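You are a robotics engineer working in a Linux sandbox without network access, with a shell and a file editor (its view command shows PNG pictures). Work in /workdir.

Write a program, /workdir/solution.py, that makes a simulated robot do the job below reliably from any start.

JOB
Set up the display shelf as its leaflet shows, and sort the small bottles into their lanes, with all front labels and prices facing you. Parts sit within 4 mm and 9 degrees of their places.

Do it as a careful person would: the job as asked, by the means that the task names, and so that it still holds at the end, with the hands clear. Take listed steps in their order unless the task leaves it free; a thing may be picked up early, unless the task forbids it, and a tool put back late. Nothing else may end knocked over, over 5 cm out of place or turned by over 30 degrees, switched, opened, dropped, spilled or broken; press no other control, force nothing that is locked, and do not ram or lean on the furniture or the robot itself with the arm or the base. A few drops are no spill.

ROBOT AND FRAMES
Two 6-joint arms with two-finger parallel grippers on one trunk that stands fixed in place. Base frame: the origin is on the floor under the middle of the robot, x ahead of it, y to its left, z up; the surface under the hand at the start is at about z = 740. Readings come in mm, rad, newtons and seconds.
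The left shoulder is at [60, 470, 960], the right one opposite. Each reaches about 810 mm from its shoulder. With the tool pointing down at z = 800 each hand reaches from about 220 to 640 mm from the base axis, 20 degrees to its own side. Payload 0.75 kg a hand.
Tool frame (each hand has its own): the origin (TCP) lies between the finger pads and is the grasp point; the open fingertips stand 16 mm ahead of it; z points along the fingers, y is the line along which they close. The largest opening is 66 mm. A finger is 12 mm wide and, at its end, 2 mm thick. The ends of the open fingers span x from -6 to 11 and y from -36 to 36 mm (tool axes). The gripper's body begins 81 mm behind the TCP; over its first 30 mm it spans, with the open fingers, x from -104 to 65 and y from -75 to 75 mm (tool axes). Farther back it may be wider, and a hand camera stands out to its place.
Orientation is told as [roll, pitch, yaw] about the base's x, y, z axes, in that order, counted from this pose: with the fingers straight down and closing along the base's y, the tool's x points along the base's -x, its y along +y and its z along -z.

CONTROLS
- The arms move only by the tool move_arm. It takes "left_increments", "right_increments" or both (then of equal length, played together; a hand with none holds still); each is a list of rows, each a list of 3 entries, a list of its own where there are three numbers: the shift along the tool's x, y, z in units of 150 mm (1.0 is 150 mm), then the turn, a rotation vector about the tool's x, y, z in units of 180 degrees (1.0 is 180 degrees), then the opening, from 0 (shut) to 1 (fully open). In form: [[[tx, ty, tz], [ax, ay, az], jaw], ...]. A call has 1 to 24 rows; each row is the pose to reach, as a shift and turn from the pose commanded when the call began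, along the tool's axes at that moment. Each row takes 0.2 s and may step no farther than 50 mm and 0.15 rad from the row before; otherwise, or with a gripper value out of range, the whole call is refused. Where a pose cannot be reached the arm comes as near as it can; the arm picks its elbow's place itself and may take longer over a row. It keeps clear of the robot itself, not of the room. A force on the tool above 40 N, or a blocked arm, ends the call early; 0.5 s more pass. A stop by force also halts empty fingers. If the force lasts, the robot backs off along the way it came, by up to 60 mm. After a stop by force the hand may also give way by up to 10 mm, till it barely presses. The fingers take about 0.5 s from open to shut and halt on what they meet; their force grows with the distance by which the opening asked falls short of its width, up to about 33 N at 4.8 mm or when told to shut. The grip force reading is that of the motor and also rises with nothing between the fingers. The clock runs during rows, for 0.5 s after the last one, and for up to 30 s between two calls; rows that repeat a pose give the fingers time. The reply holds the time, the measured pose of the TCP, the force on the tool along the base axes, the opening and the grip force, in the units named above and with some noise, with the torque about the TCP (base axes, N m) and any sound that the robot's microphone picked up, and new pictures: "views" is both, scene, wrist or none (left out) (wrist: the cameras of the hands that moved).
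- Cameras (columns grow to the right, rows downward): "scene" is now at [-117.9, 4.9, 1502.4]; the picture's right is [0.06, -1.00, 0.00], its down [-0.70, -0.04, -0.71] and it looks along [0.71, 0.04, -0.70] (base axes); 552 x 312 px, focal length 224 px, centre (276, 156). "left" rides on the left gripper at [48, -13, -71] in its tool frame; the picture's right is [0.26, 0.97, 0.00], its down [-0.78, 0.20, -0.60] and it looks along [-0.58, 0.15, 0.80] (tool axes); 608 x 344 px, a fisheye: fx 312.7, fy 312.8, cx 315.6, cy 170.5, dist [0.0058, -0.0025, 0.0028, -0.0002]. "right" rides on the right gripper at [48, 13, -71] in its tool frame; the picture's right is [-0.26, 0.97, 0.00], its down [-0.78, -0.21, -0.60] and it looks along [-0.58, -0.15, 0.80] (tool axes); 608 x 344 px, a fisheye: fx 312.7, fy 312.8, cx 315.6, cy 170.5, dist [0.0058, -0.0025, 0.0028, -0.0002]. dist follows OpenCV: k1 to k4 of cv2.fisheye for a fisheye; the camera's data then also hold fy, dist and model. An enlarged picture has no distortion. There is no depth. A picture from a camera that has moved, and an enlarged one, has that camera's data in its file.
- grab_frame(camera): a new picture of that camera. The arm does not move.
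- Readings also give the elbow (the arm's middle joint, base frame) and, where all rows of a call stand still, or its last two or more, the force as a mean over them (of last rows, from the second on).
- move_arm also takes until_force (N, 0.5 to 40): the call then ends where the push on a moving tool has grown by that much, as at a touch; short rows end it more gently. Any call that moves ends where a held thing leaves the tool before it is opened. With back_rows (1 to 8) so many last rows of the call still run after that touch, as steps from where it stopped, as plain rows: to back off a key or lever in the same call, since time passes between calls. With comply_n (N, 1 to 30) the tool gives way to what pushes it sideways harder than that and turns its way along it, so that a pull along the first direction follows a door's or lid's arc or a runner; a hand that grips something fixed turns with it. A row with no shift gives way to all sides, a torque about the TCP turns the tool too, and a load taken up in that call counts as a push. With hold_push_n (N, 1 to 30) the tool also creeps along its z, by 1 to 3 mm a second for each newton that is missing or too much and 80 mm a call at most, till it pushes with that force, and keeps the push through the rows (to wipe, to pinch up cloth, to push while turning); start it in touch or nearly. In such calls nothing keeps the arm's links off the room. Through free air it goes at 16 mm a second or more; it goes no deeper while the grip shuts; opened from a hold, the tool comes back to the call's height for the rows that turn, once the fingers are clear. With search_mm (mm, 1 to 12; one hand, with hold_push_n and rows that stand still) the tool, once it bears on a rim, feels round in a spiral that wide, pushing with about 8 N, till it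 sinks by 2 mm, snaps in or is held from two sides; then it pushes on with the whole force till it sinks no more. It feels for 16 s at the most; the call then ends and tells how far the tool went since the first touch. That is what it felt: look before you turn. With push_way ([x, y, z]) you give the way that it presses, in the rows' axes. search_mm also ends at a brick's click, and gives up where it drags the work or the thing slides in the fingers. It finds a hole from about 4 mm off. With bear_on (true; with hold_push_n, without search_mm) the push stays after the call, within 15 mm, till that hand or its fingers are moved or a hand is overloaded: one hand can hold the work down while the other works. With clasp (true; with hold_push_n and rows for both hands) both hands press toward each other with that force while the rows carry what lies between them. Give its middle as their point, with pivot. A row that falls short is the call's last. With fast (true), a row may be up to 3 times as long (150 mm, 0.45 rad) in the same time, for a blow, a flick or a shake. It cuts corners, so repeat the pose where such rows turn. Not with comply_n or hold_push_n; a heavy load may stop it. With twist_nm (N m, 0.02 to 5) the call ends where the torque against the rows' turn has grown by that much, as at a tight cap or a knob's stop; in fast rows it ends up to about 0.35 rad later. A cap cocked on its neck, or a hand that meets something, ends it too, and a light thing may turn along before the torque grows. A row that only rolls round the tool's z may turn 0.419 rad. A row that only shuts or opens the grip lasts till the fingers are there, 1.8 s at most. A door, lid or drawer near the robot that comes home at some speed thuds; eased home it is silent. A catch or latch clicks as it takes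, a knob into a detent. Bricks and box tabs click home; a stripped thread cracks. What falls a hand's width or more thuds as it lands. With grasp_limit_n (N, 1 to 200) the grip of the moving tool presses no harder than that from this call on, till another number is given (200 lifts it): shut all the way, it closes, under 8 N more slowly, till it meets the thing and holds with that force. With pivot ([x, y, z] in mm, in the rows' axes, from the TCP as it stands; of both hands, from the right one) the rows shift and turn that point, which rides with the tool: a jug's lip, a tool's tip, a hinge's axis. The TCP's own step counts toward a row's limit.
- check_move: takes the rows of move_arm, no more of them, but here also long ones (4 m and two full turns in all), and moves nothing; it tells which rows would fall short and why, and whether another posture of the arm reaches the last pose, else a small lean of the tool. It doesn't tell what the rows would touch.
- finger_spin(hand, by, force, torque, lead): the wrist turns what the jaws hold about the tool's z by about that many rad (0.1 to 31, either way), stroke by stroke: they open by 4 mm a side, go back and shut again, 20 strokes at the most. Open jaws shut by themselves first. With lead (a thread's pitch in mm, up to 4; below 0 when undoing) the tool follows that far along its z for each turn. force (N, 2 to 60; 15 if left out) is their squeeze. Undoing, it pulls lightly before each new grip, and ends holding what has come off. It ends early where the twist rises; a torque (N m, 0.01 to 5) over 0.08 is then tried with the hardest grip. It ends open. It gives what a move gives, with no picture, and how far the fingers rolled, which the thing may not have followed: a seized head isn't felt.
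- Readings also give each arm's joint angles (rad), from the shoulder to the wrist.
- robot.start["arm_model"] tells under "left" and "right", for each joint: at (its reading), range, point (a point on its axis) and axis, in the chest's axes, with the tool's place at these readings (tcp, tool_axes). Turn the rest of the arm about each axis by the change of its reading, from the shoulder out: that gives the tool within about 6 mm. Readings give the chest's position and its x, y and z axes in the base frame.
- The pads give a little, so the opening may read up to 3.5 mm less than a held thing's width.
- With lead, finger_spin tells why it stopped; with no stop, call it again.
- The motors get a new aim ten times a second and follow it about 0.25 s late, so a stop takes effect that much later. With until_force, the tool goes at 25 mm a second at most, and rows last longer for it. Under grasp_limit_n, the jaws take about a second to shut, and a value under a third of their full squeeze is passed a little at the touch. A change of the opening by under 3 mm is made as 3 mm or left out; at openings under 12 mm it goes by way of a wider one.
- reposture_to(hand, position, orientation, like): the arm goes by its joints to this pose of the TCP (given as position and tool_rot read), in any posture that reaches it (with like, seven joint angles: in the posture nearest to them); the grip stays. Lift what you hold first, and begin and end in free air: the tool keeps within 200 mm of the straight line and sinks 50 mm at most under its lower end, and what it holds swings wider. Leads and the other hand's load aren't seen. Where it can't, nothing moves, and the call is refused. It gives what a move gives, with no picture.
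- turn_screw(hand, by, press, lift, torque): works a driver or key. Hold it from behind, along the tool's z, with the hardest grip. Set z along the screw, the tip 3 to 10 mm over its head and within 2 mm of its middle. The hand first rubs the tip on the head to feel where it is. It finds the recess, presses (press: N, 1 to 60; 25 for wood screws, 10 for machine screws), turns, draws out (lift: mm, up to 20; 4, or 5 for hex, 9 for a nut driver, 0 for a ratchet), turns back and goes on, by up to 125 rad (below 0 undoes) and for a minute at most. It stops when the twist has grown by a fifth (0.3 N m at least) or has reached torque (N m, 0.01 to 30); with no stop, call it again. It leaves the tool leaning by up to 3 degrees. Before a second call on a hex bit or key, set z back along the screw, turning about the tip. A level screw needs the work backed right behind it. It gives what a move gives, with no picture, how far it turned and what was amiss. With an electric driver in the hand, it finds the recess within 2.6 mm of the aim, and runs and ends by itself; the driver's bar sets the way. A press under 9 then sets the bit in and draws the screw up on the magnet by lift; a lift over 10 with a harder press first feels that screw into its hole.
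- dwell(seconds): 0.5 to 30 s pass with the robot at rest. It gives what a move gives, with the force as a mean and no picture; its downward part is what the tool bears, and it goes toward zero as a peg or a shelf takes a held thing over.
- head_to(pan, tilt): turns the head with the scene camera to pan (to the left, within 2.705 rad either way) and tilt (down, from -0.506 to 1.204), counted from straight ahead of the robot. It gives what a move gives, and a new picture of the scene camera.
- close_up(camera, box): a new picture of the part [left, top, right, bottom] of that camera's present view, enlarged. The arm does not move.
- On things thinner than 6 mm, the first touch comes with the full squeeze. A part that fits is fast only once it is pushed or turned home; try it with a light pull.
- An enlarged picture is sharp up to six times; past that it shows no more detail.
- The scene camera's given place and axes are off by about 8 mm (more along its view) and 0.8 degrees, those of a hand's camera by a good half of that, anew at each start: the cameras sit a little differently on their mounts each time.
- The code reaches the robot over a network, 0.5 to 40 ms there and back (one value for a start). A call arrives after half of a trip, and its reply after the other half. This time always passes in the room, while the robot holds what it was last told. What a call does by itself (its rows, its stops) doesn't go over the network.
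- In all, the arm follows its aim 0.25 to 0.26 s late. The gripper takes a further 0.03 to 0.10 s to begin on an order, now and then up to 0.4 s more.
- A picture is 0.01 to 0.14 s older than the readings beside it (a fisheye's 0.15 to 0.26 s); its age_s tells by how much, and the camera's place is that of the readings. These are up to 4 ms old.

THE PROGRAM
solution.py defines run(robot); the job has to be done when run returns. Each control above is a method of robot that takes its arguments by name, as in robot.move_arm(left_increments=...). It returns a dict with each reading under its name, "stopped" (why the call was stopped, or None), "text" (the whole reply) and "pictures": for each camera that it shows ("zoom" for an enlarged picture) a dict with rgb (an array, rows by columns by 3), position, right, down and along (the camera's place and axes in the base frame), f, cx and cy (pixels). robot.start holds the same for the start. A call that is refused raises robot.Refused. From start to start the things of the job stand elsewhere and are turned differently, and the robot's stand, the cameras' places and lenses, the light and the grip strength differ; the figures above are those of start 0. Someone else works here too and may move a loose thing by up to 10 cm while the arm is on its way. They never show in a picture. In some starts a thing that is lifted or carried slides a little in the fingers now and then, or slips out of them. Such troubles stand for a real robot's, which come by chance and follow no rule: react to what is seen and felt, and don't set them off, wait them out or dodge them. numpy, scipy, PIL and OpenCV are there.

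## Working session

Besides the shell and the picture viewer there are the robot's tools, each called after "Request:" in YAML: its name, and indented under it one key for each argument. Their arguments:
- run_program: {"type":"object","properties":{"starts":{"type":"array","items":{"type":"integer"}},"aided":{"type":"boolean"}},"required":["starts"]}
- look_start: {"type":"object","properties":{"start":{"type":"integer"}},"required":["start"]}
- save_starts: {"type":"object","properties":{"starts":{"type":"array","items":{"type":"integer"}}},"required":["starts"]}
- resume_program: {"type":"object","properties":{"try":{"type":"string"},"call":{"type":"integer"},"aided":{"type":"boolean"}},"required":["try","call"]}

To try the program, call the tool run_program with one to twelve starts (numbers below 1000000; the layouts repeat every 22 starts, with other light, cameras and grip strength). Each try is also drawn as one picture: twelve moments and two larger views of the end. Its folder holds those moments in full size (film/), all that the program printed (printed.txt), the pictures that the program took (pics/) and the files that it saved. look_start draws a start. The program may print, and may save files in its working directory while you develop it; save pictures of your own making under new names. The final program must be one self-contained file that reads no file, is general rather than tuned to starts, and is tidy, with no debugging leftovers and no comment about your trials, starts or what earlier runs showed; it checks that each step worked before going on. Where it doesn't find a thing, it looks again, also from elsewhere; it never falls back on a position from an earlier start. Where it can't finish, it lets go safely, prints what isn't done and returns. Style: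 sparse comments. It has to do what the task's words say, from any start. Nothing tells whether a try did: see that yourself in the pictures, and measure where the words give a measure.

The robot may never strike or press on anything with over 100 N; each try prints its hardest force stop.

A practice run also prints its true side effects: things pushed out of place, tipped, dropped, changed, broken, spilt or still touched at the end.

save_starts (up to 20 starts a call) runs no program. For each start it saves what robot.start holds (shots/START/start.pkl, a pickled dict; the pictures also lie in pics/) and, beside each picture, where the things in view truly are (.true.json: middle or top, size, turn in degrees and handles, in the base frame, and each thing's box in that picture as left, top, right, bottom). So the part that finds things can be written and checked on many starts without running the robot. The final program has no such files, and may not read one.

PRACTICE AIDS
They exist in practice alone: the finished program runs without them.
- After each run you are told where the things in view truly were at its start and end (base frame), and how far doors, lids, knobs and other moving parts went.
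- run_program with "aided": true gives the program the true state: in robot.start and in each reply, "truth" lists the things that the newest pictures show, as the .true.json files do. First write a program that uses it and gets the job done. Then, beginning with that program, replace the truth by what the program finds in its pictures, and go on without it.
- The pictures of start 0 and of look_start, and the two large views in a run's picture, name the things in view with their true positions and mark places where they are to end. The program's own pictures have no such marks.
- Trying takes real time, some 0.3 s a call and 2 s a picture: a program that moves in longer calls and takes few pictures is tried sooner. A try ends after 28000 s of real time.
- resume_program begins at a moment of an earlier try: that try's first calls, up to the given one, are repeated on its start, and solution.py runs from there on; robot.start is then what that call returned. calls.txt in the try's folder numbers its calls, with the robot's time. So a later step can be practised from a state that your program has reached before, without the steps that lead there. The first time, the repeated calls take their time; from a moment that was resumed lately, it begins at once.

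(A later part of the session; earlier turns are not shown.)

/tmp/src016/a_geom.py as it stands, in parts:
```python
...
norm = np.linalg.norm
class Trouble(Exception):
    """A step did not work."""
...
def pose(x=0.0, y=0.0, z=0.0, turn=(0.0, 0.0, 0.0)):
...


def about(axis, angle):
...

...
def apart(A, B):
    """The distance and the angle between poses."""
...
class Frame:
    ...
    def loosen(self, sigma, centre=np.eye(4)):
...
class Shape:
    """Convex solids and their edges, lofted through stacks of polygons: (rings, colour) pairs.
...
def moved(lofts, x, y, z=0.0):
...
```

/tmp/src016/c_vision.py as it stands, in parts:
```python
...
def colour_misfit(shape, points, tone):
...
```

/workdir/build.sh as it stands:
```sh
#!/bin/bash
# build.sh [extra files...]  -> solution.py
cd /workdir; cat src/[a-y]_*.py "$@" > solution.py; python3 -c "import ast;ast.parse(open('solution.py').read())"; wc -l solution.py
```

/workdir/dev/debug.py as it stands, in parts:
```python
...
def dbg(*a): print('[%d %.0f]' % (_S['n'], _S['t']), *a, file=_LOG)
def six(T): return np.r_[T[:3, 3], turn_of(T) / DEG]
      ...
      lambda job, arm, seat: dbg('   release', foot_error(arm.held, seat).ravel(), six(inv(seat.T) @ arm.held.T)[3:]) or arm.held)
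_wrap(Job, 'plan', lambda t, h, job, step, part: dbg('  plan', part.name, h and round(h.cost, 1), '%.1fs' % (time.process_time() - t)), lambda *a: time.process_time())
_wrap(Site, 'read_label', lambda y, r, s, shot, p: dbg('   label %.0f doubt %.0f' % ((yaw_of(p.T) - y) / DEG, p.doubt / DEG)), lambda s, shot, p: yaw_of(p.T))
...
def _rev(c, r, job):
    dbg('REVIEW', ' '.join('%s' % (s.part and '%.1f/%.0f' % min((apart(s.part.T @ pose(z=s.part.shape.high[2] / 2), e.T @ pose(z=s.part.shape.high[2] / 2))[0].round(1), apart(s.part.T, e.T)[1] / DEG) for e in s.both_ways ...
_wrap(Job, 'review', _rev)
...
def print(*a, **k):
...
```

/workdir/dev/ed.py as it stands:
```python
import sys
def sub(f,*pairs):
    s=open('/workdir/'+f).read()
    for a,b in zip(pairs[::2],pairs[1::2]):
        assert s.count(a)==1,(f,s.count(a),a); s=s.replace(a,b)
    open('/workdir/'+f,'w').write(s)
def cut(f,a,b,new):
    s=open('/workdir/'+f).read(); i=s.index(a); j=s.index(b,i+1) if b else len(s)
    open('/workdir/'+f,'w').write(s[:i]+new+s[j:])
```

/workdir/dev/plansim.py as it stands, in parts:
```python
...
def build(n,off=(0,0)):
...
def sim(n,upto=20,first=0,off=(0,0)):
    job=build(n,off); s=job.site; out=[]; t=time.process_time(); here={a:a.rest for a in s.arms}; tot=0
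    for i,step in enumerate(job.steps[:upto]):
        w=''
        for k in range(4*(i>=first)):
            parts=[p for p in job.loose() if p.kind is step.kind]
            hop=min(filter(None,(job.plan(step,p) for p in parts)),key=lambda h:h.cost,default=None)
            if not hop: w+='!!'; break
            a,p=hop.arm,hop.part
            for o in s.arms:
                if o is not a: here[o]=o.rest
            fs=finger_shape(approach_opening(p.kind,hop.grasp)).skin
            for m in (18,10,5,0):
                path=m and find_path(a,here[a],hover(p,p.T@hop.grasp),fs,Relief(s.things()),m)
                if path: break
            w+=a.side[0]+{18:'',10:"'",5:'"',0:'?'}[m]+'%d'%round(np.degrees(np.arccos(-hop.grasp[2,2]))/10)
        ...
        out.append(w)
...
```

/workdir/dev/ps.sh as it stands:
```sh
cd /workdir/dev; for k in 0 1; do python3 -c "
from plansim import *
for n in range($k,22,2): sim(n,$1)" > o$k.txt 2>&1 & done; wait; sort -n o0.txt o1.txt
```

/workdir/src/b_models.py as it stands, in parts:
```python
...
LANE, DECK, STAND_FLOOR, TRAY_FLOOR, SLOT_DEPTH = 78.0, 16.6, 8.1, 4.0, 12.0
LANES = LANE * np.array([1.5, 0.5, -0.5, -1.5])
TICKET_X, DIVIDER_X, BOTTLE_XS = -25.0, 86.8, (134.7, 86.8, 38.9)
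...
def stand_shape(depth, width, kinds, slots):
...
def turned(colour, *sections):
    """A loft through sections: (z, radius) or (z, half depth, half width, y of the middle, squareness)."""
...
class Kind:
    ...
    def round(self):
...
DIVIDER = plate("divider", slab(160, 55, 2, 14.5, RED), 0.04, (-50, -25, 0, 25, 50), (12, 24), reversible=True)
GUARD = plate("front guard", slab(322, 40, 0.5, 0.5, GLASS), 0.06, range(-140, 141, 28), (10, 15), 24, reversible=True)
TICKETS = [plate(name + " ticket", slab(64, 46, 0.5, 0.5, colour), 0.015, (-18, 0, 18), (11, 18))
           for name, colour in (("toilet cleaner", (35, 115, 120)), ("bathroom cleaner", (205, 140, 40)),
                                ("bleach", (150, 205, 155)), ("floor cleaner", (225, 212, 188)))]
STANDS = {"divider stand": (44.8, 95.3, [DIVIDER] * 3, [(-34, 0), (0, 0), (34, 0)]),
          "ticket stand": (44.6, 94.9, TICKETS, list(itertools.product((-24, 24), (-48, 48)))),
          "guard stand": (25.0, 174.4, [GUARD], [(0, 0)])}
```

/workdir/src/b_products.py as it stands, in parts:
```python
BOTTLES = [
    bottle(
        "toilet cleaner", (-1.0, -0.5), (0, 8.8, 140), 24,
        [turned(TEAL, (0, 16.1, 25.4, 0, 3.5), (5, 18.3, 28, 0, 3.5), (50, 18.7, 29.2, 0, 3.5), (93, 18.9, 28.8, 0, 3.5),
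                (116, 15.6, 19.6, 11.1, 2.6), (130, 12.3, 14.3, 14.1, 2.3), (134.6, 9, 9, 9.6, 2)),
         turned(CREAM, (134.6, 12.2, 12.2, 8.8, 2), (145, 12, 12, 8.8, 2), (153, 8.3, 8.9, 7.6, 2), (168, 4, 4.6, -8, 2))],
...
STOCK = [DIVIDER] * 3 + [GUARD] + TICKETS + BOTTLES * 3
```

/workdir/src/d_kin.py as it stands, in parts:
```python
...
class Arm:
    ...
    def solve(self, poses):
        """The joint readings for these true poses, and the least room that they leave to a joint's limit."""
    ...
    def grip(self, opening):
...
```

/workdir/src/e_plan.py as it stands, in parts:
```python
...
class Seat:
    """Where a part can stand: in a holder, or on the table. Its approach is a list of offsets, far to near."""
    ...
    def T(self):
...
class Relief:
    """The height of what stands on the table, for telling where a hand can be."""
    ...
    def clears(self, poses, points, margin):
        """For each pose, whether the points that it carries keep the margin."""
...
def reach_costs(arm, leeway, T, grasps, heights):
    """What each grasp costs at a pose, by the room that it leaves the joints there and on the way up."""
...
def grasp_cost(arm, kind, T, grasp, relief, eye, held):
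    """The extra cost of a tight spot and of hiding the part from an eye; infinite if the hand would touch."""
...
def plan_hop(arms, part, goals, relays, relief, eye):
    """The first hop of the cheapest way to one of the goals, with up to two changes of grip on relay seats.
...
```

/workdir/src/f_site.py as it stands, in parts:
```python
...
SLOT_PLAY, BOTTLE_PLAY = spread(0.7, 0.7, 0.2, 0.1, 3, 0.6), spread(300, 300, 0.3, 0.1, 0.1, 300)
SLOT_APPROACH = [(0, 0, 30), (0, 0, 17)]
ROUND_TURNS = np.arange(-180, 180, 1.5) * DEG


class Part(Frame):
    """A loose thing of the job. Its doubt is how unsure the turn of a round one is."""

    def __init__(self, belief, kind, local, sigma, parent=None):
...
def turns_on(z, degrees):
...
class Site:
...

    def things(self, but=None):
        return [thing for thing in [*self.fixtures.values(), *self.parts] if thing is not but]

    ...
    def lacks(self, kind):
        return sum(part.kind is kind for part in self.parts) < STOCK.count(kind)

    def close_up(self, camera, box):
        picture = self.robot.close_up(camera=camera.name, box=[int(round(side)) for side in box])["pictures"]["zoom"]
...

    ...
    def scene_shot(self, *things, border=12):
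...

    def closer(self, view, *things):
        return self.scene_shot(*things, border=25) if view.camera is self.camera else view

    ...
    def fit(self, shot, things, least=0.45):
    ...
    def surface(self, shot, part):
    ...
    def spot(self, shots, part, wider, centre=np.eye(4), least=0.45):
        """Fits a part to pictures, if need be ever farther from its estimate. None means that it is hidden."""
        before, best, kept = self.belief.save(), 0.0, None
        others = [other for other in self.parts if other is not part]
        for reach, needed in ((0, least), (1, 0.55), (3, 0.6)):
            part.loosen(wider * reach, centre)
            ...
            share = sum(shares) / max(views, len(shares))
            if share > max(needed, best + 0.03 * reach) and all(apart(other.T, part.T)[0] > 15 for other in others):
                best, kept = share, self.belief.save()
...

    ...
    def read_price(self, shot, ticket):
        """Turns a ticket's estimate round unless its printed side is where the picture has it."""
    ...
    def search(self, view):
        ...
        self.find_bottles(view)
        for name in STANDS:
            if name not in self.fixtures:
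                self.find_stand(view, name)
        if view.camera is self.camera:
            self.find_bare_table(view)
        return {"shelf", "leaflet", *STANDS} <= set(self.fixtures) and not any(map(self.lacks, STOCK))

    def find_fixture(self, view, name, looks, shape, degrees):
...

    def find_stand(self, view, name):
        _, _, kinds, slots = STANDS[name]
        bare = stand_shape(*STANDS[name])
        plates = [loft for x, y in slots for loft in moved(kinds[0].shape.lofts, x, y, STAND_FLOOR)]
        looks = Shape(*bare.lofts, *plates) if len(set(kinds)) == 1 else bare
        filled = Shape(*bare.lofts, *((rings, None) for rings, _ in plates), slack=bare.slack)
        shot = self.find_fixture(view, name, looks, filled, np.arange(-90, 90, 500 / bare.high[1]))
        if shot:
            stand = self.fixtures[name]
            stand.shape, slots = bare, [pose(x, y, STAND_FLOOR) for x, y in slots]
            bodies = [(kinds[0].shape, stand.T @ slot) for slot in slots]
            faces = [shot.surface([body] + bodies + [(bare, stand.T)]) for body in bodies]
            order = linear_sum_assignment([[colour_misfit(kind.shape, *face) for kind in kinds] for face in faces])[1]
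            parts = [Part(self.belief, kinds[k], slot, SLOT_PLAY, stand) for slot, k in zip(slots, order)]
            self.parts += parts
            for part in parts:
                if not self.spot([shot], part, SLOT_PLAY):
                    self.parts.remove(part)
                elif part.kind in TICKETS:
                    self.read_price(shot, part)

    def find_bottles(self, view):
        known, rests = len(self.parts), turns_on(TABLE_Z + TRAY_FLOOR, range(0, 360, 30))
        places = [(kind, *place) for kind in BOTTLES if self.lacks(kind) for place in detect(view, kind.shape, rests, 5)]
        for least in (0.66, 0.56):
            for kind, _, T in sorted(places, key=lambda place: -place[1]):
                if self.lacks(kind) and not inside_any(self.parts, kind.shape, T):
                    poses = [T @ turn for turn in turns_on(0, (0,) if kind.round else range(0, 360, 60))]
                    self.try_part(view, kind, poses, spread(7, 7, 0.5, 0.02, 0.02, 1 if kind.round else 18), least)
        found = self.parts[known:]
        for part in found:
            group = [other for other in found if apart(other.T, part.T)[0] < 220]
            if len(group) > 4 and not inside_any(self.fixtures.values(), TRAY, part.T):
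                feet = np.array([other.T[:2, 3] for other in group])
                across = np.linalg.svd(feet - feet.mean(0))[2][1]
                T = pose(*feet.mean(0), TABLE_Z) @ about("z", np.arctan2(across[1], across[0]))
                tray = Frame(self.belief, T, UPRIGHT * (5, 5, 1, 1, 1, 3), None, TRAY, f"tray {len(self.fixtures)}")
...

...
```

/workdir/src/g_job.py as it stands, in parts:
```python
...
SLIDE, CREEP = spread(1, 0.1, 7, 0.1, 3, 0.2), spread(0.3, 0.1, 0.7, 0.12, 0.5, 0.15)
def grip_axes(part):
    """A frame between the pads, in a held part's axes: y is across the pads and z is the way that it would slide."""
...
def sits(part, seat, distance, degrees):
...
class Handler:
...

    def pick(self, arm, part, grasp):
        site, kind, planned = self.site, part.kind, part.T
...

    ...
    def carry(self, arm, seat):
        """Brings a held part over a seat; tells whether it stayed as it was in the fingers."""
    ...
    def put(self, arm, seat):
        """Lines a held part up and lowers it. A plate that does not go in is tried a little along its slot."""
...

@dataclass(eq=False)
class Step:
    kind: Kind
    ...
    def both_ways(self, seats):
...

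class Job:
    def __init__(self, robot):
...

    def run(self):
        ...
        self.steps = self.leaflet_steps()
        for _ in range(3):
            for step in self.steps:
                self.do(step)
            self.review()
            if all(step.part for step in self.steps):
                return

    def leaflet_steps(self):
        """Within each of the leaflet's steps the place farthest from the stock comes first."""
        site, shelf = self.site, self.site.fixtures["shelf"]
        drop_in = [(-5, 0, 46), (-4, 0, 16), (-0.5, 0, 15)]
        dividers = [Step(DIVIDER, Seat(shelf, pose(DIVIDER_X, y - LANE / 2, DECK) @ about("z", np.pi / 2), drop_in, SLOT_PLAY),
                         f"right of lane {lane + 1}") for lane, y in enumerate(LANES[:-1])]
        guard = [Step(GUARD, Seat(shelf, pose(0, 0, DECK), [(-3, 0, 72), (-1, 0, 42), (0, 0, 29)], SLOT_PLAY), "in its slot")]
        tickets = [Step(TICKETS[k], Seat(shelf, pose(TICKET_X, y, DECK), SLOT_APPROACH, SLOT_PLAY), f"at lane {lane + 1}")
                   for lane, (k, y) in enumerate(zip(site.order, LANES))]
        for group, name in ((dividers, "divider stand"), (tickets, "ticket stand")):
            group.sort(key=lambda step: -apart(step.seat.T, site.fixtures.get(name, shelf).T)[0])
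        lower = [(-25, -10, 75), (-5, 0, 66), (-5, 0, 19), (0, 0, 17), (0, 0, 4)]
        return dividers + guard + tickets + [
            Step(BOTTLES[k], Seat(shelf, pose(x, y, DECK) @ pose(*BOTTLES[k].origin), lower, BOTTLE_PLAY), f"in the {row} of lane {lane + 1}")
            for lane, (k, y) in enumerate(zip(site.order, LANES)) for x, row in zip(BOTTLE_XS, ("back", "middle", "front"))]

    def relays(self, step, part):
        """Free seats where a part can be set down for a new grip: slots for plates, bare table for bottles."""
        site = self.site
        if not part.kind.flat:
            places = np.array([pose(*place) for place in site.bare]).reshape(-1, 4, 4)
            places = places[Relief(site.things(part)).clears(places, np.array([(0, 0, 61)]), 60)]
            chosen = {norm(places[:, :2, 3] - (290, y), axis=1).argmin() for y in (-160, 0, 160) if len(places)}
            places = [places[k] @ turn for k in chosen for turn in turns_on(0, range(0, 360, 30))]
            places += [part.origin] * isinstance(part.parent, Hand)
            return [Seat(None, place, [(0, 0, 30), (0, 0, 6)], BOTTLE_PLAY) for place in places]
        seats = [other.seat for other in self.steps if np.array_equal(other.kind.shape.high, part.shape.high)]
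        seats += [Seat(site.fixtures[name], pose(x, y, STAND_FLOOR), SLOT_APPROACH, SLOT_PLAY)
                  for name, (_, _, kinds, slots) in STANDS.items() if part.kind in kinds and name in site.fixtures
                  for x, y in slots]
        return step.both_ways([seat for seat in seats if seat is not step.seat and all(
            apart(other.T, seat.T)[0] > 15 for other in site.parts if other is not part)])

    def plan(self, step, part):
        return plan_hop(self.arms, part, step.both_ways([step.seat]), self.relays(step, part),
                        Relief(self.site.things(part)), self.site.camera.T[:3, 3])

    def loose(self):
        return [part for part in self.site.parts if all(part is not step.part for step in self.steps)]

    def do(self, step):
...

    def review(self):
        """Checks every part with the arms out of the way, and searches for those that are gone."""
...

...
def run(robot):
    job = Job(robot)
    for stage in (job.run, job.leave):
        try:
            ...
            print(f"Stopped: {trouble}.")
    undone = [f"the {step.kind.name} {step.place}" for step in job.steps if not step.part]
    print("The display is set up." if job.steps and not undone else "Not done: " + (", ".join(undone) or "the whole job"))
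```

```bash
cd /workdir/dev && cat > /tmp/e2.py <<'EOF'
from ed import *
sub('src/f_site.py', "SLOT_APPROACH = [(0, 0, 30), (0, 0, 17)]\n", '''SLOT_APPROACH = [(0, 0, 30), (0, 0, 17)]
SHELF_SLOTS = {
    "divider stand": ([pose(DIVIDER_X, y - LANE / 2, DECK) @ about("z", np.pi / 2) for y in LANES[:-1]],
                      [(-5, 0, 46), (-4, 0, 16), (-0.5, 0, 15)]),
    "guard stand": ([pose(0, 0, DECK)], [(-3, 0, 72), (-1, 0, 42), (0, 0, 29)]),
    "ticket stand": ([pose(TICKET_X, y, DECK) for y in LANES], SLOT_APPROACH)}
''',
'''    def close_up(self, camera, box):''', '''    def slots(self, kind):
        """The seats that take a kind of plate: those of the shelf, from the left, then those of its stand."""
        name = next(name for name in STANDS if kind in STANDS[name][2])
        places, approach = SHELF_SLOTS[name]
        seats = [Seat(self.fixtures.get("shelf"), place, approach, SLOT_PLAY) for place in places]
        seats += [Seat(self.fixtures.get(name), pose(*at, STAND_FLOOR), SLOT_APPROACH, SLOT_PLAY) for at in STANDS[name][3]]
        return [seat for seat in seats if seat.holder]

    def is_free(self, T, but=None):
        return all(apart(part.T, T)[0] > 15 for part in self.parts if part is not but)

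    def close_up(self, camera, box):''',
'''    def closer(self, view, *things):
        return self.scene_shot(*things, border=25)''', '''    def closer(self, view, thing, border=25):
        return self.scene_shot(thing, border=border)''',
'''        others = [other for other in self.parts if other is not part]
''', '',
"all(apart(other.T, part.T)[0] > 15 for other in others)", "self.is_free(part.T, part)",
'''        for name in STANDS:
            if name not in self.fixtures:
                self.find_stand(view, name)
''', '''        for name, (_, _, kinds, _) in STANDS.items():
            if any(map(self.lacks, kinds)):
                self.find_stand(view, name)
                for holder in (name, "shelf"):
                    self.find_plates(view, kinds, self.fixtures.get(holder))
''',
'{"shelf", "leaflet", *STANDS} <=', '{"shelf", "leaflet"} <=')
cut('src/f_site.py', "    def find_stand(self", "    def find_bottles(", '''    def find_stand(self, view, name):
        """Searches for a stand, unless it still is where it was."""
        (_, _, kinds, slots), stand = STANDS[name], self.fixtures.get(name)
        if stand:
            if (self.fit(self.closer(view, stand), [stand]) or 1) > 0.4:
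                return
            self.parts = [part for part in self.parts if part.parent is not stand]
            del self.fixtures[name]
        bare = stand_shape(*STANDS[name])
        plates = [loft for x, y in slots for loft in moved(kinds[0].shape.lofts, x, y, STAND_FLOOR)]
        looks = Shape(*bare.lofts, *plates) if len(set(kinds)) == 1 else bare
        filled = Shape(*bare.lofts, *((rings, None) for rings, _ in plates), slack=bare.slack)
        if self.find_fixture(view, name, looks, filled, np.arange(-90, 90, 500 / bare.high[1])):
            self.fixtures[name].shape = bare

    def find_plates(self, view, kinds, holder):
        """Tries the missing ones of these kinds in a holder's free slots, matched to them by colour."""
        missing = list(Counter(kinds).__sub__(Counter(part.kind for part in self.parts)).elements())
        seats = [seat for seat in self.slots(kinds[0]) if seat.holder is holder and self.is_free(seat.T)]
        shot = missing and seats and self.closer(view, holder, 55)
        while missing and seats:
            bodies = [(kinds[0].shape, seat.T) for seat in seats]
            faces = [shot.surface([body] + bodies + self.bodies(shot.camera)) for body in bodies]
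            pairs = linear_sum_assignment([[colour_misfit(kind.shape, *face) for kind in missing] for face in faces])
            parts = [Part(self.belief, missing[k], seats[at].local, SLOT_PLAY, holder) for at, k in zip(*pairs)]
            seats = [seat for at, seat in enumerate(seats) if at not in pairs[0]]
            self.parts += parts
            for part in parts:
                if not self.spot([shot], part, SLOT_PLAY):
                    self.parts.remove(part)
                    continue
                missing.remove(part.kind)
                if part.kind in TICKETS:
                    self.read_price(shot, part)

''')
sub('src/f_site.py', "list(Counter(kinds).__sub__(Counter(part.kind for part in self.parts)).elements())", "[kind for kind in dict.fromkeys(kinds) for _ in range(self.lacks(kind))]",
 "return sum(part.kind is kind for part in self.parts) < STOCK.count(kind)", "return STOCK.count(kind) - sum(part.kind is kind for part in self.parts)")
cut('src/g_job.py', "@dataclass(eq=False)\nclass Step:", "class Job:", '''def both_ways(kind, seats):
    return [seat.turned(angle) for seat in seats for angle in (0, np.pi)[:1 + kind.reversible]]


@dataclass(eq=False)
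class Step:
    kind: Kind
    seat: Seat
    place: str
    part: Part = None

    def met_by(self, part, distance=3.0, degrees=6.0):
        return any(sits(part, seat, distance, degrees) for seat in both_ways(self.kind, [self.seat]))


''')
cut('src/g_job.py', "    def leaflet_steps(self):", "    def review(self):", '''    def leaflet_steps(self):
        """Within each of the leaflet's steps the place farthest from the stock comes first."""
        site, shelf = self.site, self.site.fixtures["shelf"]
        dividers = [Step(DIVIDER, site.slots(DIVIDER)[lane], f"right of lane {lane + 1}") for lane in range(3)]
        guard = [Step(GUARD, site.slots(GUARD)[0], "in its slot")]
        tickets, bottles = [], []
        for lane, k in enumerate(site.order):
            tickets.append(Step(TICKETS[k], site.slots(TICKETS[k])[lane], f"at lane {lane + 1}"))
            for x, row in zip(BOTTLE_XS, ("back", "middle", "front")):
                seat = Seat(shelf, pose(x, LANES[lane], DECK) @ pose(*BOTTLES[k].origin), LANE_APPROACH, BOTTLE_PLAY)
                bottles.append(Step(BOTTLES[k], seat, f"in the {row} of lane {lane + 1}"))
        for group, name in ((dividers, "divider stand"), (tickets, "ticket stand")):
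            group.sort(key=lambda step: -apart(step.seat.T, site.fixtures.get(name, shelf).T)[0])
        return dividers + guard + tickets + bottles

    def relays(self, part):
        """Free seats where a part can be set down for a new grip: slots for plates, bare table for bottles."""
        site = self.site
        if part.kind.flat:
            aim = next(step.seat for step in self.steps if not step.part)
            return both_ways(part.kind, [seat for seat in site.slots(part.kind)
                                         if site.is_free(seat.T, part) and apart(seat.T, aim.T)[0] > 15])
        places = np.array([pose(*place) for place in site.bare]).reshape(-1, 4, 4)
        places = places[Relief(site.things(part)).clears(places, np.array([(0, 0, 61)]), 60)]
        chosen = {norm(places[:, :2, 3] - (290, y), axis=1).argmin() for y in (-160, 0, 160) if len(places)}
        places = [places[k] @ turn for k in chosen for turn in turns_on(0, range(0, 360, 30))]
        places += [part.origin] * isinstance(part.parent, Hand)
        return [Seat(None, place, [(0, 0, 30), (0, 0, 6)], BOTTLE_PLAY) for place in places]

    def plan(self, part, goals, relays):
        return plan_hop(self.arms, part, goals, relays, Relief(self.site.things(part)), self.site.camera.T[:3, 3])

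    def loose(self):
        return [part for part in self.site.parts if all(part is not step.part for step in self.steps)]

    def carrier(self):
        return next((arm for arm in self.arms if arm.held), None)

    def do(self, step):
        """Works on a step through its troubles; after every second one the part is gripped anew."""
        for attempt in range(8):
            try:
                if attempt:
                    self.recover()
                if attempt % 2 == 0:
                    self.set_aside()
                return self.bring(step)
            except Trouble as trouble:
                print(f"Trouble: {trouble}.")
        raise Trouble(f"the {step.kind.name} does not get {step.place}")

    def bring(self, step):
        """Plans and makes one move after another till a part sits in the step's place."""
        goals = both_ways(step.kind, [step.seat])
        for _ in range(16):
            arm = self.carrier()
            parts = [arm.held] if arm else [part for part in self.loose() if part.kind is step.kind]
            step.part = next((part for part in parts if not arm and step.met_by(part)), None)
            if step.part:
                return
            parts = [part for part in parts if step.met_by(part, 30, 360)] or parts
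            hops = [hop for hop in (self.plan(part, goals, self.relays(part)) for part in parts) if hop]
            if not hops:
                break
            self.handler.advance(min(hops, key=lambda hop: hop.cost))
        raise Trouble(f"no {step.kind.name} can be brought {step.place}")

    def set_aside(self):
        """Puts what a hand holds on a relay seat."""
        for _ in range(4):
            arm = self.carrier()
            seats = self.relays(arm.held) if arm else []
            hop = seats and self.plan(arm.held, seats, [])
            if hop:
                self.handler.advance(hop)

    def recover(self):
        """Feels whether a held part is still there; with empty hands, checks everything."""
        arm = self.carrier()
        if arm:
            arm.grip(0)
            if arm.width > 0.8:
                return arm.held.loosen(SLIDE, grip_axes(arm.held))
            self.site.parts.remove(arm.held)
            arm.held = None
        self.review()

''')
sub('src/g_job.py', '''        for _ in range(3):
            for step in self.steps:
                self.do(step)
            self.review()
            if all(step.part for step in self.steps):
                return
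''', '''        for _ in range(2 * len(self.steps)):
            if self.pending():
                self.do(self.pending()[0])
                if not self.pending():
                    self.review()

    def pending(self):
        return [step for step in self.steps if not step.part]
''', "next(step.seat for step in self.steps if not step.part)", "self.pending()[0].seat",
'''    def pick(self, arm, part, grasp):''', '''    def advance(self, hop):
        if hop.arm.held is None:
            self.pick(hop.arm, hop.part, hop.grasp)
        elif self.carry(hop.arm, hop.seat):
            self.put(hop.arm, hop.seat)

    def pick(self, arm, part, grasp):''',
"(job.run, job.leave)", "(job.run, job.set_aside, job.leave)", "for step in job.steps if not step.part]", "for step in job.pending()]")
sub('dev/debug.py', "lambda t, h, job, step, part: dbg('  plan'", "lambda t, h, job, part, *a: dbg('  plan'", "s.both_ways([s.seat])", "both_ways(s.kind, [s.seat])")
sub('dev/plansim.py', "job.plan(step,p)", "job.plan(p,both_ways(p.kind,[step.seat]),job.relays(p))")
EOF
PYTHONPATH=. python3 /tmp/e2.py; cat lib.py; (python3 fake.py 66 74 76 > /tmp/f1.txt 2>&1 & python3 fake.py 79 83 87 > /tmp/f2.txt 2>&1; wait); grep -hE "^[0-9]+ |WRONG|Error|line" /tmp/f1.txt /tmp/f2.txt | cut -c1-250; grep -h -A3 -E "^[0-9]+ " /tmp/f1.txt /tmp/f2.txt | grep -E '\]\]$'
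```

```text
import os; os.environ["OMP_NUM_THREADS"]="1"; os.environ["OPENBLAS_NUM_THREADS"]="1"
import sys, glob, pickle, types, time
sys.path.insert(0,'/workdir')
for _f in sorted(glob.glob('/workdir/src/[a-y]_*.py')): exec(compile(open(_f).read(),_f,'exec'))
from mont import mont
np.set_printoptions(suppress=True,precision=2,linewidth=170)
def reading(r,h):
    T=pose(*r[h+'_position']);T[:3,:3]=Rotation.from_euler('xyz',r[h+'_tool_rot']).as_matrix()@np.diag([-1.,1,-1]);return T
def campose(c):
    T=pose(*c['position']);T[:3,:3]=Rotation.from_matrix(np.array([c['right'],c['down'],c['along']]).T).as_matrix();return T
def six(T): return np.r_[T[:3,3],turn_of(T)/DEG]
def overlay(shot,things,bodies,s=1):
    shot.smooth=cv2.GaussianBlur(shot.rgb,(0,0),.7)
    im=cv2.resize(shot.rgb.astype(np.uint8),None,fx=s,fy=s,interpolation=cv2.INTER_CUBIC)
    o=Outline(shot,[(t.shape,t.T) for t in things],bodies,most=2000)
    if len(o.pixels):
        off,w=o.measure(o.pixels,3)
        for p,a,b in zip((o.pixels+.5)*s-.5,off,w):
            cv2.circle(im,(int(round(p[0])),int(round(p[1]))),1,(0,255,0) if b>.3 and abs(a)<1 else (255,255,0) if b>.3 else (255,0,255),-1)
    return im
66 True ['shelf', 'leaflet', 'tray 2', 'tray 3', 'divider stand', 'ticket stand', 'guard stand'] 20 lacks set() order [0 1 2 3] bare 122 pics 38 31s
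74 True ['shelf', 'leaflet', 'tray 2', 'tray 3', 'divider stand', 'ticket stand', 'guard stand'] 20 lacks set() order [0 1 2 3] bare 103 pics 40 30s
76 True ['shelf', 'leaflet', 'tray 2', 'tray 3', 'divider stand', 'ticket stand', 'guard stand'] 20 lacks set() order [0 1 2 3] bare 82 pics 38 26s
79 True ['shelf', 'leaflet', 'tray 2', 'tray 3', 'divider stand', 'ticket stand', 'guard stand'] 20 lacks set() order [0 1 2 3] bare 127 pics 39 30s
83 True ['shelf', 'leaflet', 'tray 2', 'tray 3', 'divider stand', 'ticket stand', 'guard stand'] 20 lacks set() order [0 1 2 3] bare 86 pics 39 30s
87 True ['shelf', 'leaflet', 'tray 2', 'tray 3', 'divider stand', 'ticket stand', 'guard stand'] 20 lacks set() order [0 1 2 3] bare 122 pics 38 27s
 [ 0  0  0  0  0  0  0  0 -1 -3  0  0  2  1  0 -1]]
 [  0   0   0   0   0   0   0   0   0  -4   0  -1   1   0   0  -1]]
 [ 0  0  0  0  0  0  0  0  0 -3 -1 -1  2  1  0  0]]
 [ -1  -1  -1   0  -1  -1  -1  -1  -2  -5  -2  -2  -1  -1  -1  -2]]
 [ 0  0  0  0  0  0  0  0  0 -3 -1  0  1  0  0 -1]]
 [ 0 -1 -1  0  0  0  0  0 -1 -2 -1  0  2  0  0 -1]]
```

```bash
cd /workdir/dev && python3 - <<'EOF'
from ed import *
sub('src/f_site.py', "SHELF_SLOTS = {", "LANE_APPROACH = [(-25, -10, 75), (-5, 0, 66), (-5, 0, 19), (0, 0, 17), (0, 0, 4)]\nSHELF_SLOTS = {")
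EOF
cd ..; rm -f m*.png; ./build.sh dev/debug.py; python3 -m pyflakes solution.py 2>&1 | head; cd dev; timeout 570 bash ps.sh "20,4" | cut -c1-150
```

```text
1955 solution.py
python3.13: No module named pyflakes
0 y64     r2l2 r3 r2 r2 l2 r2l5 l2l3 l4 r6 r2l3 l5 l5 r4r5 r5 r4 l2r3 | 22 19s
1 y61     r1l2 r2 r2 r2 l2 l2 r0l4 l3 r5 r3l1 l4 l4 r4l2 r5 r3 l3 | 20 17s
2 y156     l4 l2 r4 r2 l2 l1 r5l2 l1 r3l1 r7 l3 l1 r5l1 r6 r5 l1 | 19 16s
3 y-32     r2 r0 r2 r1 l2 l2l4 r0l4 r5 l3 r2 l5 l5 r5 r4 r1 l1r1 | 19 14s
4 y62     r0l2 r2 r0 r2 l2 l1 r0l4 l3 r5 r3l1 l5 l3 r3l2 r5 r3 l3 | 20 15s
5 y117     r0l1 l2 r2 r0 l2 l1 r0l4 l2 r7 r3l1 l4 l3 r4l2 r5 r5 l3 | 20 24s
6 y96     r0l2 l2(23,6) r1 r0 l2 l2 r2l4 l3 r6 r3l1 l4 l2 r3l3 r5 r4 l3 | 20 18s
7 y66     r2l2 r2 r0 r0 l2 l2 r0l4 l3 r5 r3l1 l4 l5 r3l2 r5 r3 l1r3 | 21 15s
8 y0     r4 r1 r0 r2 l2 l1l4 r2l4 r5 l3 r3l3 l5 l5 r3r2 r3 r1 l1r1 | 21 16s
9 y63     r0l2 r2 r0 r2 l2 l1l4 r0l4 l3 r5 r3l1 l4 l5 r3l2 r5 r3 l3r3 | 22 19s
10 y39     r4 r2 r1 r2 l2 l2 r1l4 l4 r5 r1l3 l5 l3 r3r4 r5 r3 l1r1 | 20 16s
11 y98     r0l1 r3 r2 r2 l2 l2 r0l4 l1 r6 r1l1 l4 l2 r4l2 r5 r4 l3 | 20 18s
12 y64     r0l2 r3 r2 r2 l2 r1l3 l3l3 l3 r6 r2l3 l5 l5 r4l4 r5 r4 l1r3 | 22 17s
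13 y44     r4 r2 r0 r2 l2 l1l4 r0l4 r6 l3 r3l3 l5 l5 r3r3 r5 r3 l3r1 | 21 23s
14 y55     r4 r2 r2 r2 l2 l2 r0l4 l4 r5 r3l1 l4 l3 r4r3 r5 r3 l1r3 | 20 16s
15 y115     r2l2 l4(19,2) r2 r2 l2 r0l3 l1 l3 r3l1 r7 l4 l5 r4l3 r7 r5 l3 | 20 21s
16 y53     r4 r2 r0 r0 l2 l2 r0l3 l3 r5 r3l1 l4 l5 r3l3 r5 r3 l4 | 19 14s
17 y12     r3(-6,9) r2 r2 r0 l2 l1l4 r0l4 r5 l3 r1l3 l5 l5 r3r2 r3 r3 l3r1 | 21 18s
18 y113     r2l2 l4 r2 r2 l2 r2l5 !! l4 r2l3 r7 l4 l5 r5l2 r6 r5 l1r3 | 20 17s
19 y55     r4(-19,5) r2 r2 r1(-22,6) l2 l2 r0l4 l4 r5 r3l1 l4 l4 r3l3 r5 r3 l1r3 | 20 16s
20 y59     r4 r2 r0 r0 l2 l2 r0l4 l4 r5 r3l1 l4 l4 r3l3 r5 r3 l1r3 | 20 16s
21 y3     r4 r2 r2 r0 l2 l2l4 r0l4 r5 l3 r1l3 l5 l5 r3r2 r3 r1 l3r1 | 21 18s
```

```bash
cd /workdir/dev && cat > /tmp/t18.py <<'EOF'
from plansim import *
for n in (18,0,12,15):
  job=build(n); s=job.site
  print(n, six(s.fixtures['shelf'].T))
  for p in s.parts[4:8]:
    print(p.name, six(p.T).round(), [round(float(a.solve(p.T@p.kind.grasps)[1].max()),2) for a in s.arms], [round(float(np.minimum(a.solve(p.T@p.kind.holds)[1],a.solve(pose(z=30)@p.T@p.kind.holds)[1]).max()),2) for a in s.arms])
  for st in job.steps[4:8]:
    print(st.kind.name, st.seat.T[:3,3].round(), [round(float(np.minimum(a.solve(st.seat.T@st.kind.holds)[1],a.solve(pose(z=30)@st.seat.T@st.kind.holds)[1]).max()),2) for a in s.arms])
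EOF
PYTHONPATH=. python3 /tmp/t18.py
```

```text
Traceback (most recent call last):
  File "/tmp/t18.py", line 1, in <module>
    from plansim import *
  File "/workdir/dev/plansim.py", line 1, in <module>
    from snap import *
  File "/workdir/dev/snap.py", line 1, in <module>
    from lib import *
  File "/workdir/dev/lib.py", line 4, in <module>
    for _f in sorted(glob.glob('/workdir/src/[a-y]_*.py')): exec(compile(open(_f).read(),_f,'exec'))
                                                            ~~~~^^^^^^^^^^^^^^^^^^^^^^^^^^^^^^^^^^^^
  File "/workdir/src/a_geom.py", line 12, in <module>
    import cv2
ModuleNotFoundError: No module named 'cv2'
```

```bash
cd /workdir/dev && python3 - < /tmp/t18.py
```

```text
18 [453.   113.71 740.     0.     0.     0.  ]
toilet cleaner ticket [ 457. -238.  748.    0.    0.   11.] [-0.13, 0.52] [-0.13, 0.51]
bathroom cleaner ticket [ 392. -153.  748.    0.    0.   11.] [0.22, 0.52] [0.21, 0.52]
bleach ticket [ 410. -247.  748.    0.    0.   11.] [-0.12, 0.52] [-0.12, 0.52]
floor cleaner ticket [ 439. -144.  748.    0.    0.   11.] [0.17, 0.52] [0.14, 0.49]
toilet cleaner ticket [428. 231. 757.] [0.52, -0.11]
bathroom cleaner ticket [428. 153. 757.] [0.52, 0.08]
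bleach ticket [428.  75. 757.] [0.52, 0.3]
floor cleaner ticket [428.  -3. 757.] [0.42, 0.43]
0 [453.   64.4 740.    0.    0.    0. ]
toilet cleaner ticket [ 436. -293.  748.    0.    0.   -6.] [-0.13, 0.52] [-0.13, 0.52]
bathroom cleaner ticket [ 399. -193.  748.    0.    0.   -6.] [0.02, 0.52] [-0.09, 0.52]
bleach ticket [ 389. -288.  748.    0.    0.   -6.] [-0.13, 0.52] [-0.13, 0.52]
floor cleaner ticket [ 447. -198.  748.    0.    0.   -6.] [-0.12, 0.52] [-0.12, 0.52]
toilet cleaner ticket [428. 181. 757.] [0.52, -0.03]
bathroom cleaner ticket [428. 103. 757.] [0.52, 0.23]
bleach ticket [428.  25. 757.] [0.46, 0.39]
floor cleaner ticket [428. -53. 757.] [0.34, 0.49]
12 [453.    64.26 740.     0.     0.     0.  ]
toilet cleaner ticket [ 384. -265.  748.    0.    0.   16.] [-0.13, 0.52] [-0.13, 0.52]
bathroom cleaner ticket [ 312. -186.  748.    0.    0.   16.] [0.22, 0.52] [0.21, 0.52]
bleach ticket [ 338. -278.  748.    0.    0.   16.] [-0.12, 0.52] [-0.12, 0.51]
floor cleaner ticket [ 359. -173.  748.    0.    0.   16.] [0.2, 0.52] [0.19, 0.52]
toilet cleaner ticket [428. 181. 757.] [0.52, -0.03]
bathroom cleaner ticket [428. 103. 757.] [0.52, 0.23]
bleach ticket [428.  25. 757.] [0.46, 0.39]
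floor cleaner ticket [428. -53. 757.] [0.34, 0.49]
15 [453.   115.01 740.     0.     0.     0.  ]
toilet cleaner ticket [ 431. -232.  748.    0.    0.   -9.] [-0.12, 0.52] [-0.12, 0.52]
bathroom cleaner ticket [ 399. -130.  748.    0.    0.   -9.] [0.22, 0.52] [0.13, 0.5]
bleach ticket [ 384. -224.  748.    0.    0.   -9.] [-0.12, 0.52] [-0.12, 0.52]
floor cleaner ticket [ 446. -137.  748.    0.    0.   -9.] [0.07, 0.52] [-0.07, 0.5]
toilet cleaner ticket [428. 232. 757.] [0.52, -0.11]
bathroom cleaner ticket [428. 154. 757.] [0.52, 0.08]
bleach ticket [428.  76. 757.] [0.52, 0.29]
floor cleaner ticket [428.  -2. 757.] [0.43, 0.43]
```

```bash
cd /workdir/dev && python3 - <<'EOF'
from plansim import *
job=build(18); s=job.site
for i,step in enumerate(job.steps[:10]):
    for k in range(4*(i>=8)):
        hop=min(filter(None,(job.plan(p,both_ways(p.kind,[step.seat]),job.relays(p)) for p in job.loose() if p.kind is step.kind)),key=lambda h:h.cost)
        hop.part.local=hop.seat.T
        if step.met_by(hop.part): step.part=hop.part; break
    if not step.part: step.part=[p for p in job.loose() if p.kind is step.kind][0]; step.part.local=step.seat.T
step=job.steps[10]; p=[p for p in job.loose() if p.kind is step.kind][0]
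print(six(p.T)); R=Relief(s.things(p)); eye=s.camera.T[:3,3]
for a in s.arms:
    c=reach_costs(a,0,p.T,p.kind.grasps,(0,48)); ok=np.flatnonzero(np.isfinite(c))
    print(a.side,'pick',[(int(k),round(float(c[k]),1),round(float(grasp_cost(a,p.kind,p.T,p.kind.grasps[k],R,eye,False)),1)) for k in ok][:30], a.solve(p.T@p.kind.grasps)[1].max(), a.solve(pose(z=48)@p.T@p.kind.grasps)[1].max())
    c=reach_costs(a,0,step.seat.T,p.kind.grasps,(0,75)); ok=np.flatnonzero(np.isfinite(c)); print(len(ok))
print([(q.name[:3],q.T[:2,3].round().tolist()) for q in s.parts[-6:]])
EOF
```

```text
[ 683.  474.  744.   -0.   -0. -165.]
left pick [(0, 1.6, inf), (45, 1.3, inf), (46, 0.8, inf), (47, 0.6, inf), (48, 0.5, inf), (49, 0.5, inf), (54, 0.9, inf), (55, 0.5, inf), (56, 0.4, inf), (57, 0.3, inf), (58, 0.3, inf), (59, 0.3, inf), (64, 0.6, inf), (65, 0.4, inf), (66, 0.3, inf), (67, 0.3, inf), (68, 0.2, inf), (69, 0.2, inf), (75, 1.4, inf), (76, 0.8, inf), (77, 0.6, inf), (78, 0.5, inf), (79, 0.5, inf), (110, 1.4, inf), (120, 0.5, inf), (130, 0.4, inf), (131, 1.1, inf)] 0.4400636021136797 0.43535368867276913
117
right pick [] -0.11200000000000002 -0.11200000000000002
0
[('bat', [579.0, -134.0]), ('flo', [587.0, -221.0]), ('toi', [539.0, 230.0]), ('bat', [672.0, -301.0]), ('ble', [657.0, -126.0]), ('flo', [665.0, -214.0])]
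```

```bash
cd /workdir/dev && python3 - <<'EOF'
from plansim import *
job=build(18); s=job.site
print([(q.name[:3],six(q.T)[[0,1,5]].round().tolist()) for q in s.parts[8:14]], six(s.fixtures['leaflet'].T))
p=min(s.parts,key=lambda q:norm(q.T[:2,3]-(683,474))); a=s.arms[0]; eye=s.camera.T[:3,3]
for k in (0,46,49,56,59,66,69,76,79,120,130):
    H=p.T@p.kind.grasps[k]
    print(k,H[:3,2].round(2),[t.name[:5] for t in s.things(p) if np.isinf(grasp_cost(a,p.kind,p.T,p.kind.grasps[k],Relief([t]),eye,False))][:3])
im=cv2.imread(glob.glob('/workdir/shots/18/pics/*scene.png')[0]); cv2.imwrite('/workdir/m.png',cv2.resize(im[80:240,130:400],None,fx=3,fy=3,interpolation=cv2.INTER_CUBIC))
EOF
```

```text
[('ble', [605.0, 563.0, 140.0]), ('toi', [604.0, 477.0, 8.0]), ('flo', [604.0, 387.0, 172.0]), ('bat', [683.0, 563.0, -14.0]), ('toi', [683.0, 474.0, -165.0]), ('ble', [682.0, 387.0, -70.0])] [743. 133. 740.   0.   0.   0.]
0 [ 0.29  0.5  -0.82] ['divid', 'guard', 'ticke']
46 [ 0.36 -0.62 -0.69] ['bleac', 'toile']
49 [ 0.47 -0.81 -0.34] ['bleac', 'toile', 'bathr']
56 [ 0.51 -0.51 -0.69] ['divid', 'guard', 'ticke']
59 [ 0.66 -0.66 -0.34] ['bleac', 'toile', 'bathr']
66 [ 0.62 -0.36 -0.69] ['divid', 'guard', 'ticke']
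69 [ 0.81 -0.47 -0.34] ['divid', 'guard', 'ticke']
76 [ 0.36  0.62 -0.69] ['divid', 'guard', 'ticke']
79 [ 0.47  0.81 -0.34] ['floor', 'bleac']
120 [ 0.41 -0.41 -0.82] ['divid', 'guard', 'ticke']
130 [ 0.5  -0.29 -0.82] ['divid', 'guard', 'ticke']
```

View /workdir/m.png

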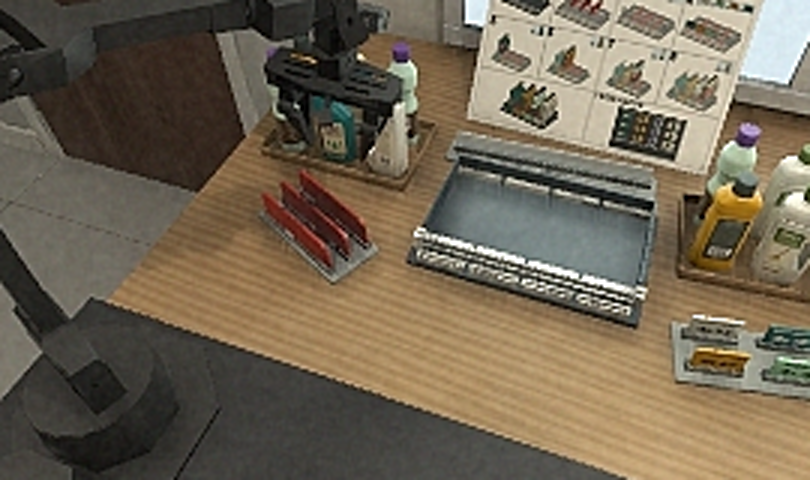

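```bash
cd /workdir/dev && python3 - <<'EOF'
from ed import *
sub('src/f_site.py', '''    def things(self, but=None):
        return [thing for thing in [*self.fixtures.values(), *self.parts] if thing is not but]''', '''    def things(self, *but):
        return [thing for thing in [*self.fixtures.values(), *self.parts] if thing not in but]''')
sub('src/g_job.py', '''    def plan(self, part, goals, relays):
        return plan_hop(self.arms, part, goals, relays, Relief(self.site.things(part)), self.site.camera.T[:3, 3])
''', '''    def plan(self, part, goals=None, without=None):
        """The next hop toward the goals or, without goals, onto any relay seat."""
        relays, relief = self.relays(part), Relief(self.site.things(part, without))
        if goals is None:
            goals, relays = relays, []
        return plan_hop(self.arms, part, goals, relays, relief, self.site.camera.T[:3, 3]) if goals else None

    def choose(self, parts, goals):
        """The cheapest hop for one of these parts; if all are hemmed in, one that takes a neighbour away."""
        hop = cheapest(self.plan(part, goals) for part in parts)
        if hop or self.carrier():
            return hop
        pairs = [(part, other) for part in parts for other in self.loose() if 0 < apart(part.T, other.T)[0] < 140]
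        pairs = [(part, other) for part, other in pairs if self.plan(part, goals, other)] or pairs
        return cheapest(self.plan(other) for _, other in pairs)
''', '''        goals = both_ways(step.kind, [step.seat])
        for _ in range(16):''', '''        for _ in range(16):''',
'''            hops = [hop for hop in (self.plan(part, goals, self.relays(part)) for part in parts) if hop]
            if not hops:
                break
            self.handler.advance(min(hops, key=lambda hop: hop.cost))
''', '''            hop = self.choose(parts, both_ways(step.kind, [step.seat]))
            if not hop:
                break
            self.handler.advance(hop)
''', '''            arm = self.carrier()
            seats = self.relays(arm.held) if arm else []
            hop = seats and self.plan(arm.held, seats, [])
''', '''            hop = self.carrier() and self.plan(self.carrier().held)
''', '''@dataclass(eq=False)
class Step:''', '''def cheapest(hops):
    return min(filter(None, hops), key=lambda hop: hop.cost, default=None)


@dataclass(eq=False)
class Step:''')
sub('dev/plansim.py', "min(filter(None,(job.plan(p,both_ways(p.kind,[step.seat]),job.relays(p)) for p in parts)),key=lambda h:h.cost,default=None)", "job.choose(parts,both_ways(step.kind,[step.seat]))")
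EOF
python3 -c "
from plansim import *
sim(18,20,4)"; cd ..; ./build.sh dev/debug.py; cp -r src /tmp/src017
```

```text
18 y113     r2l2 l4 r2 r2 l2 r2l5 l2l3l3 l3 r2l3 r7 l4 l5 r5l2 r6 r5 l1r3 | 23 18s
1969 solution.py
```

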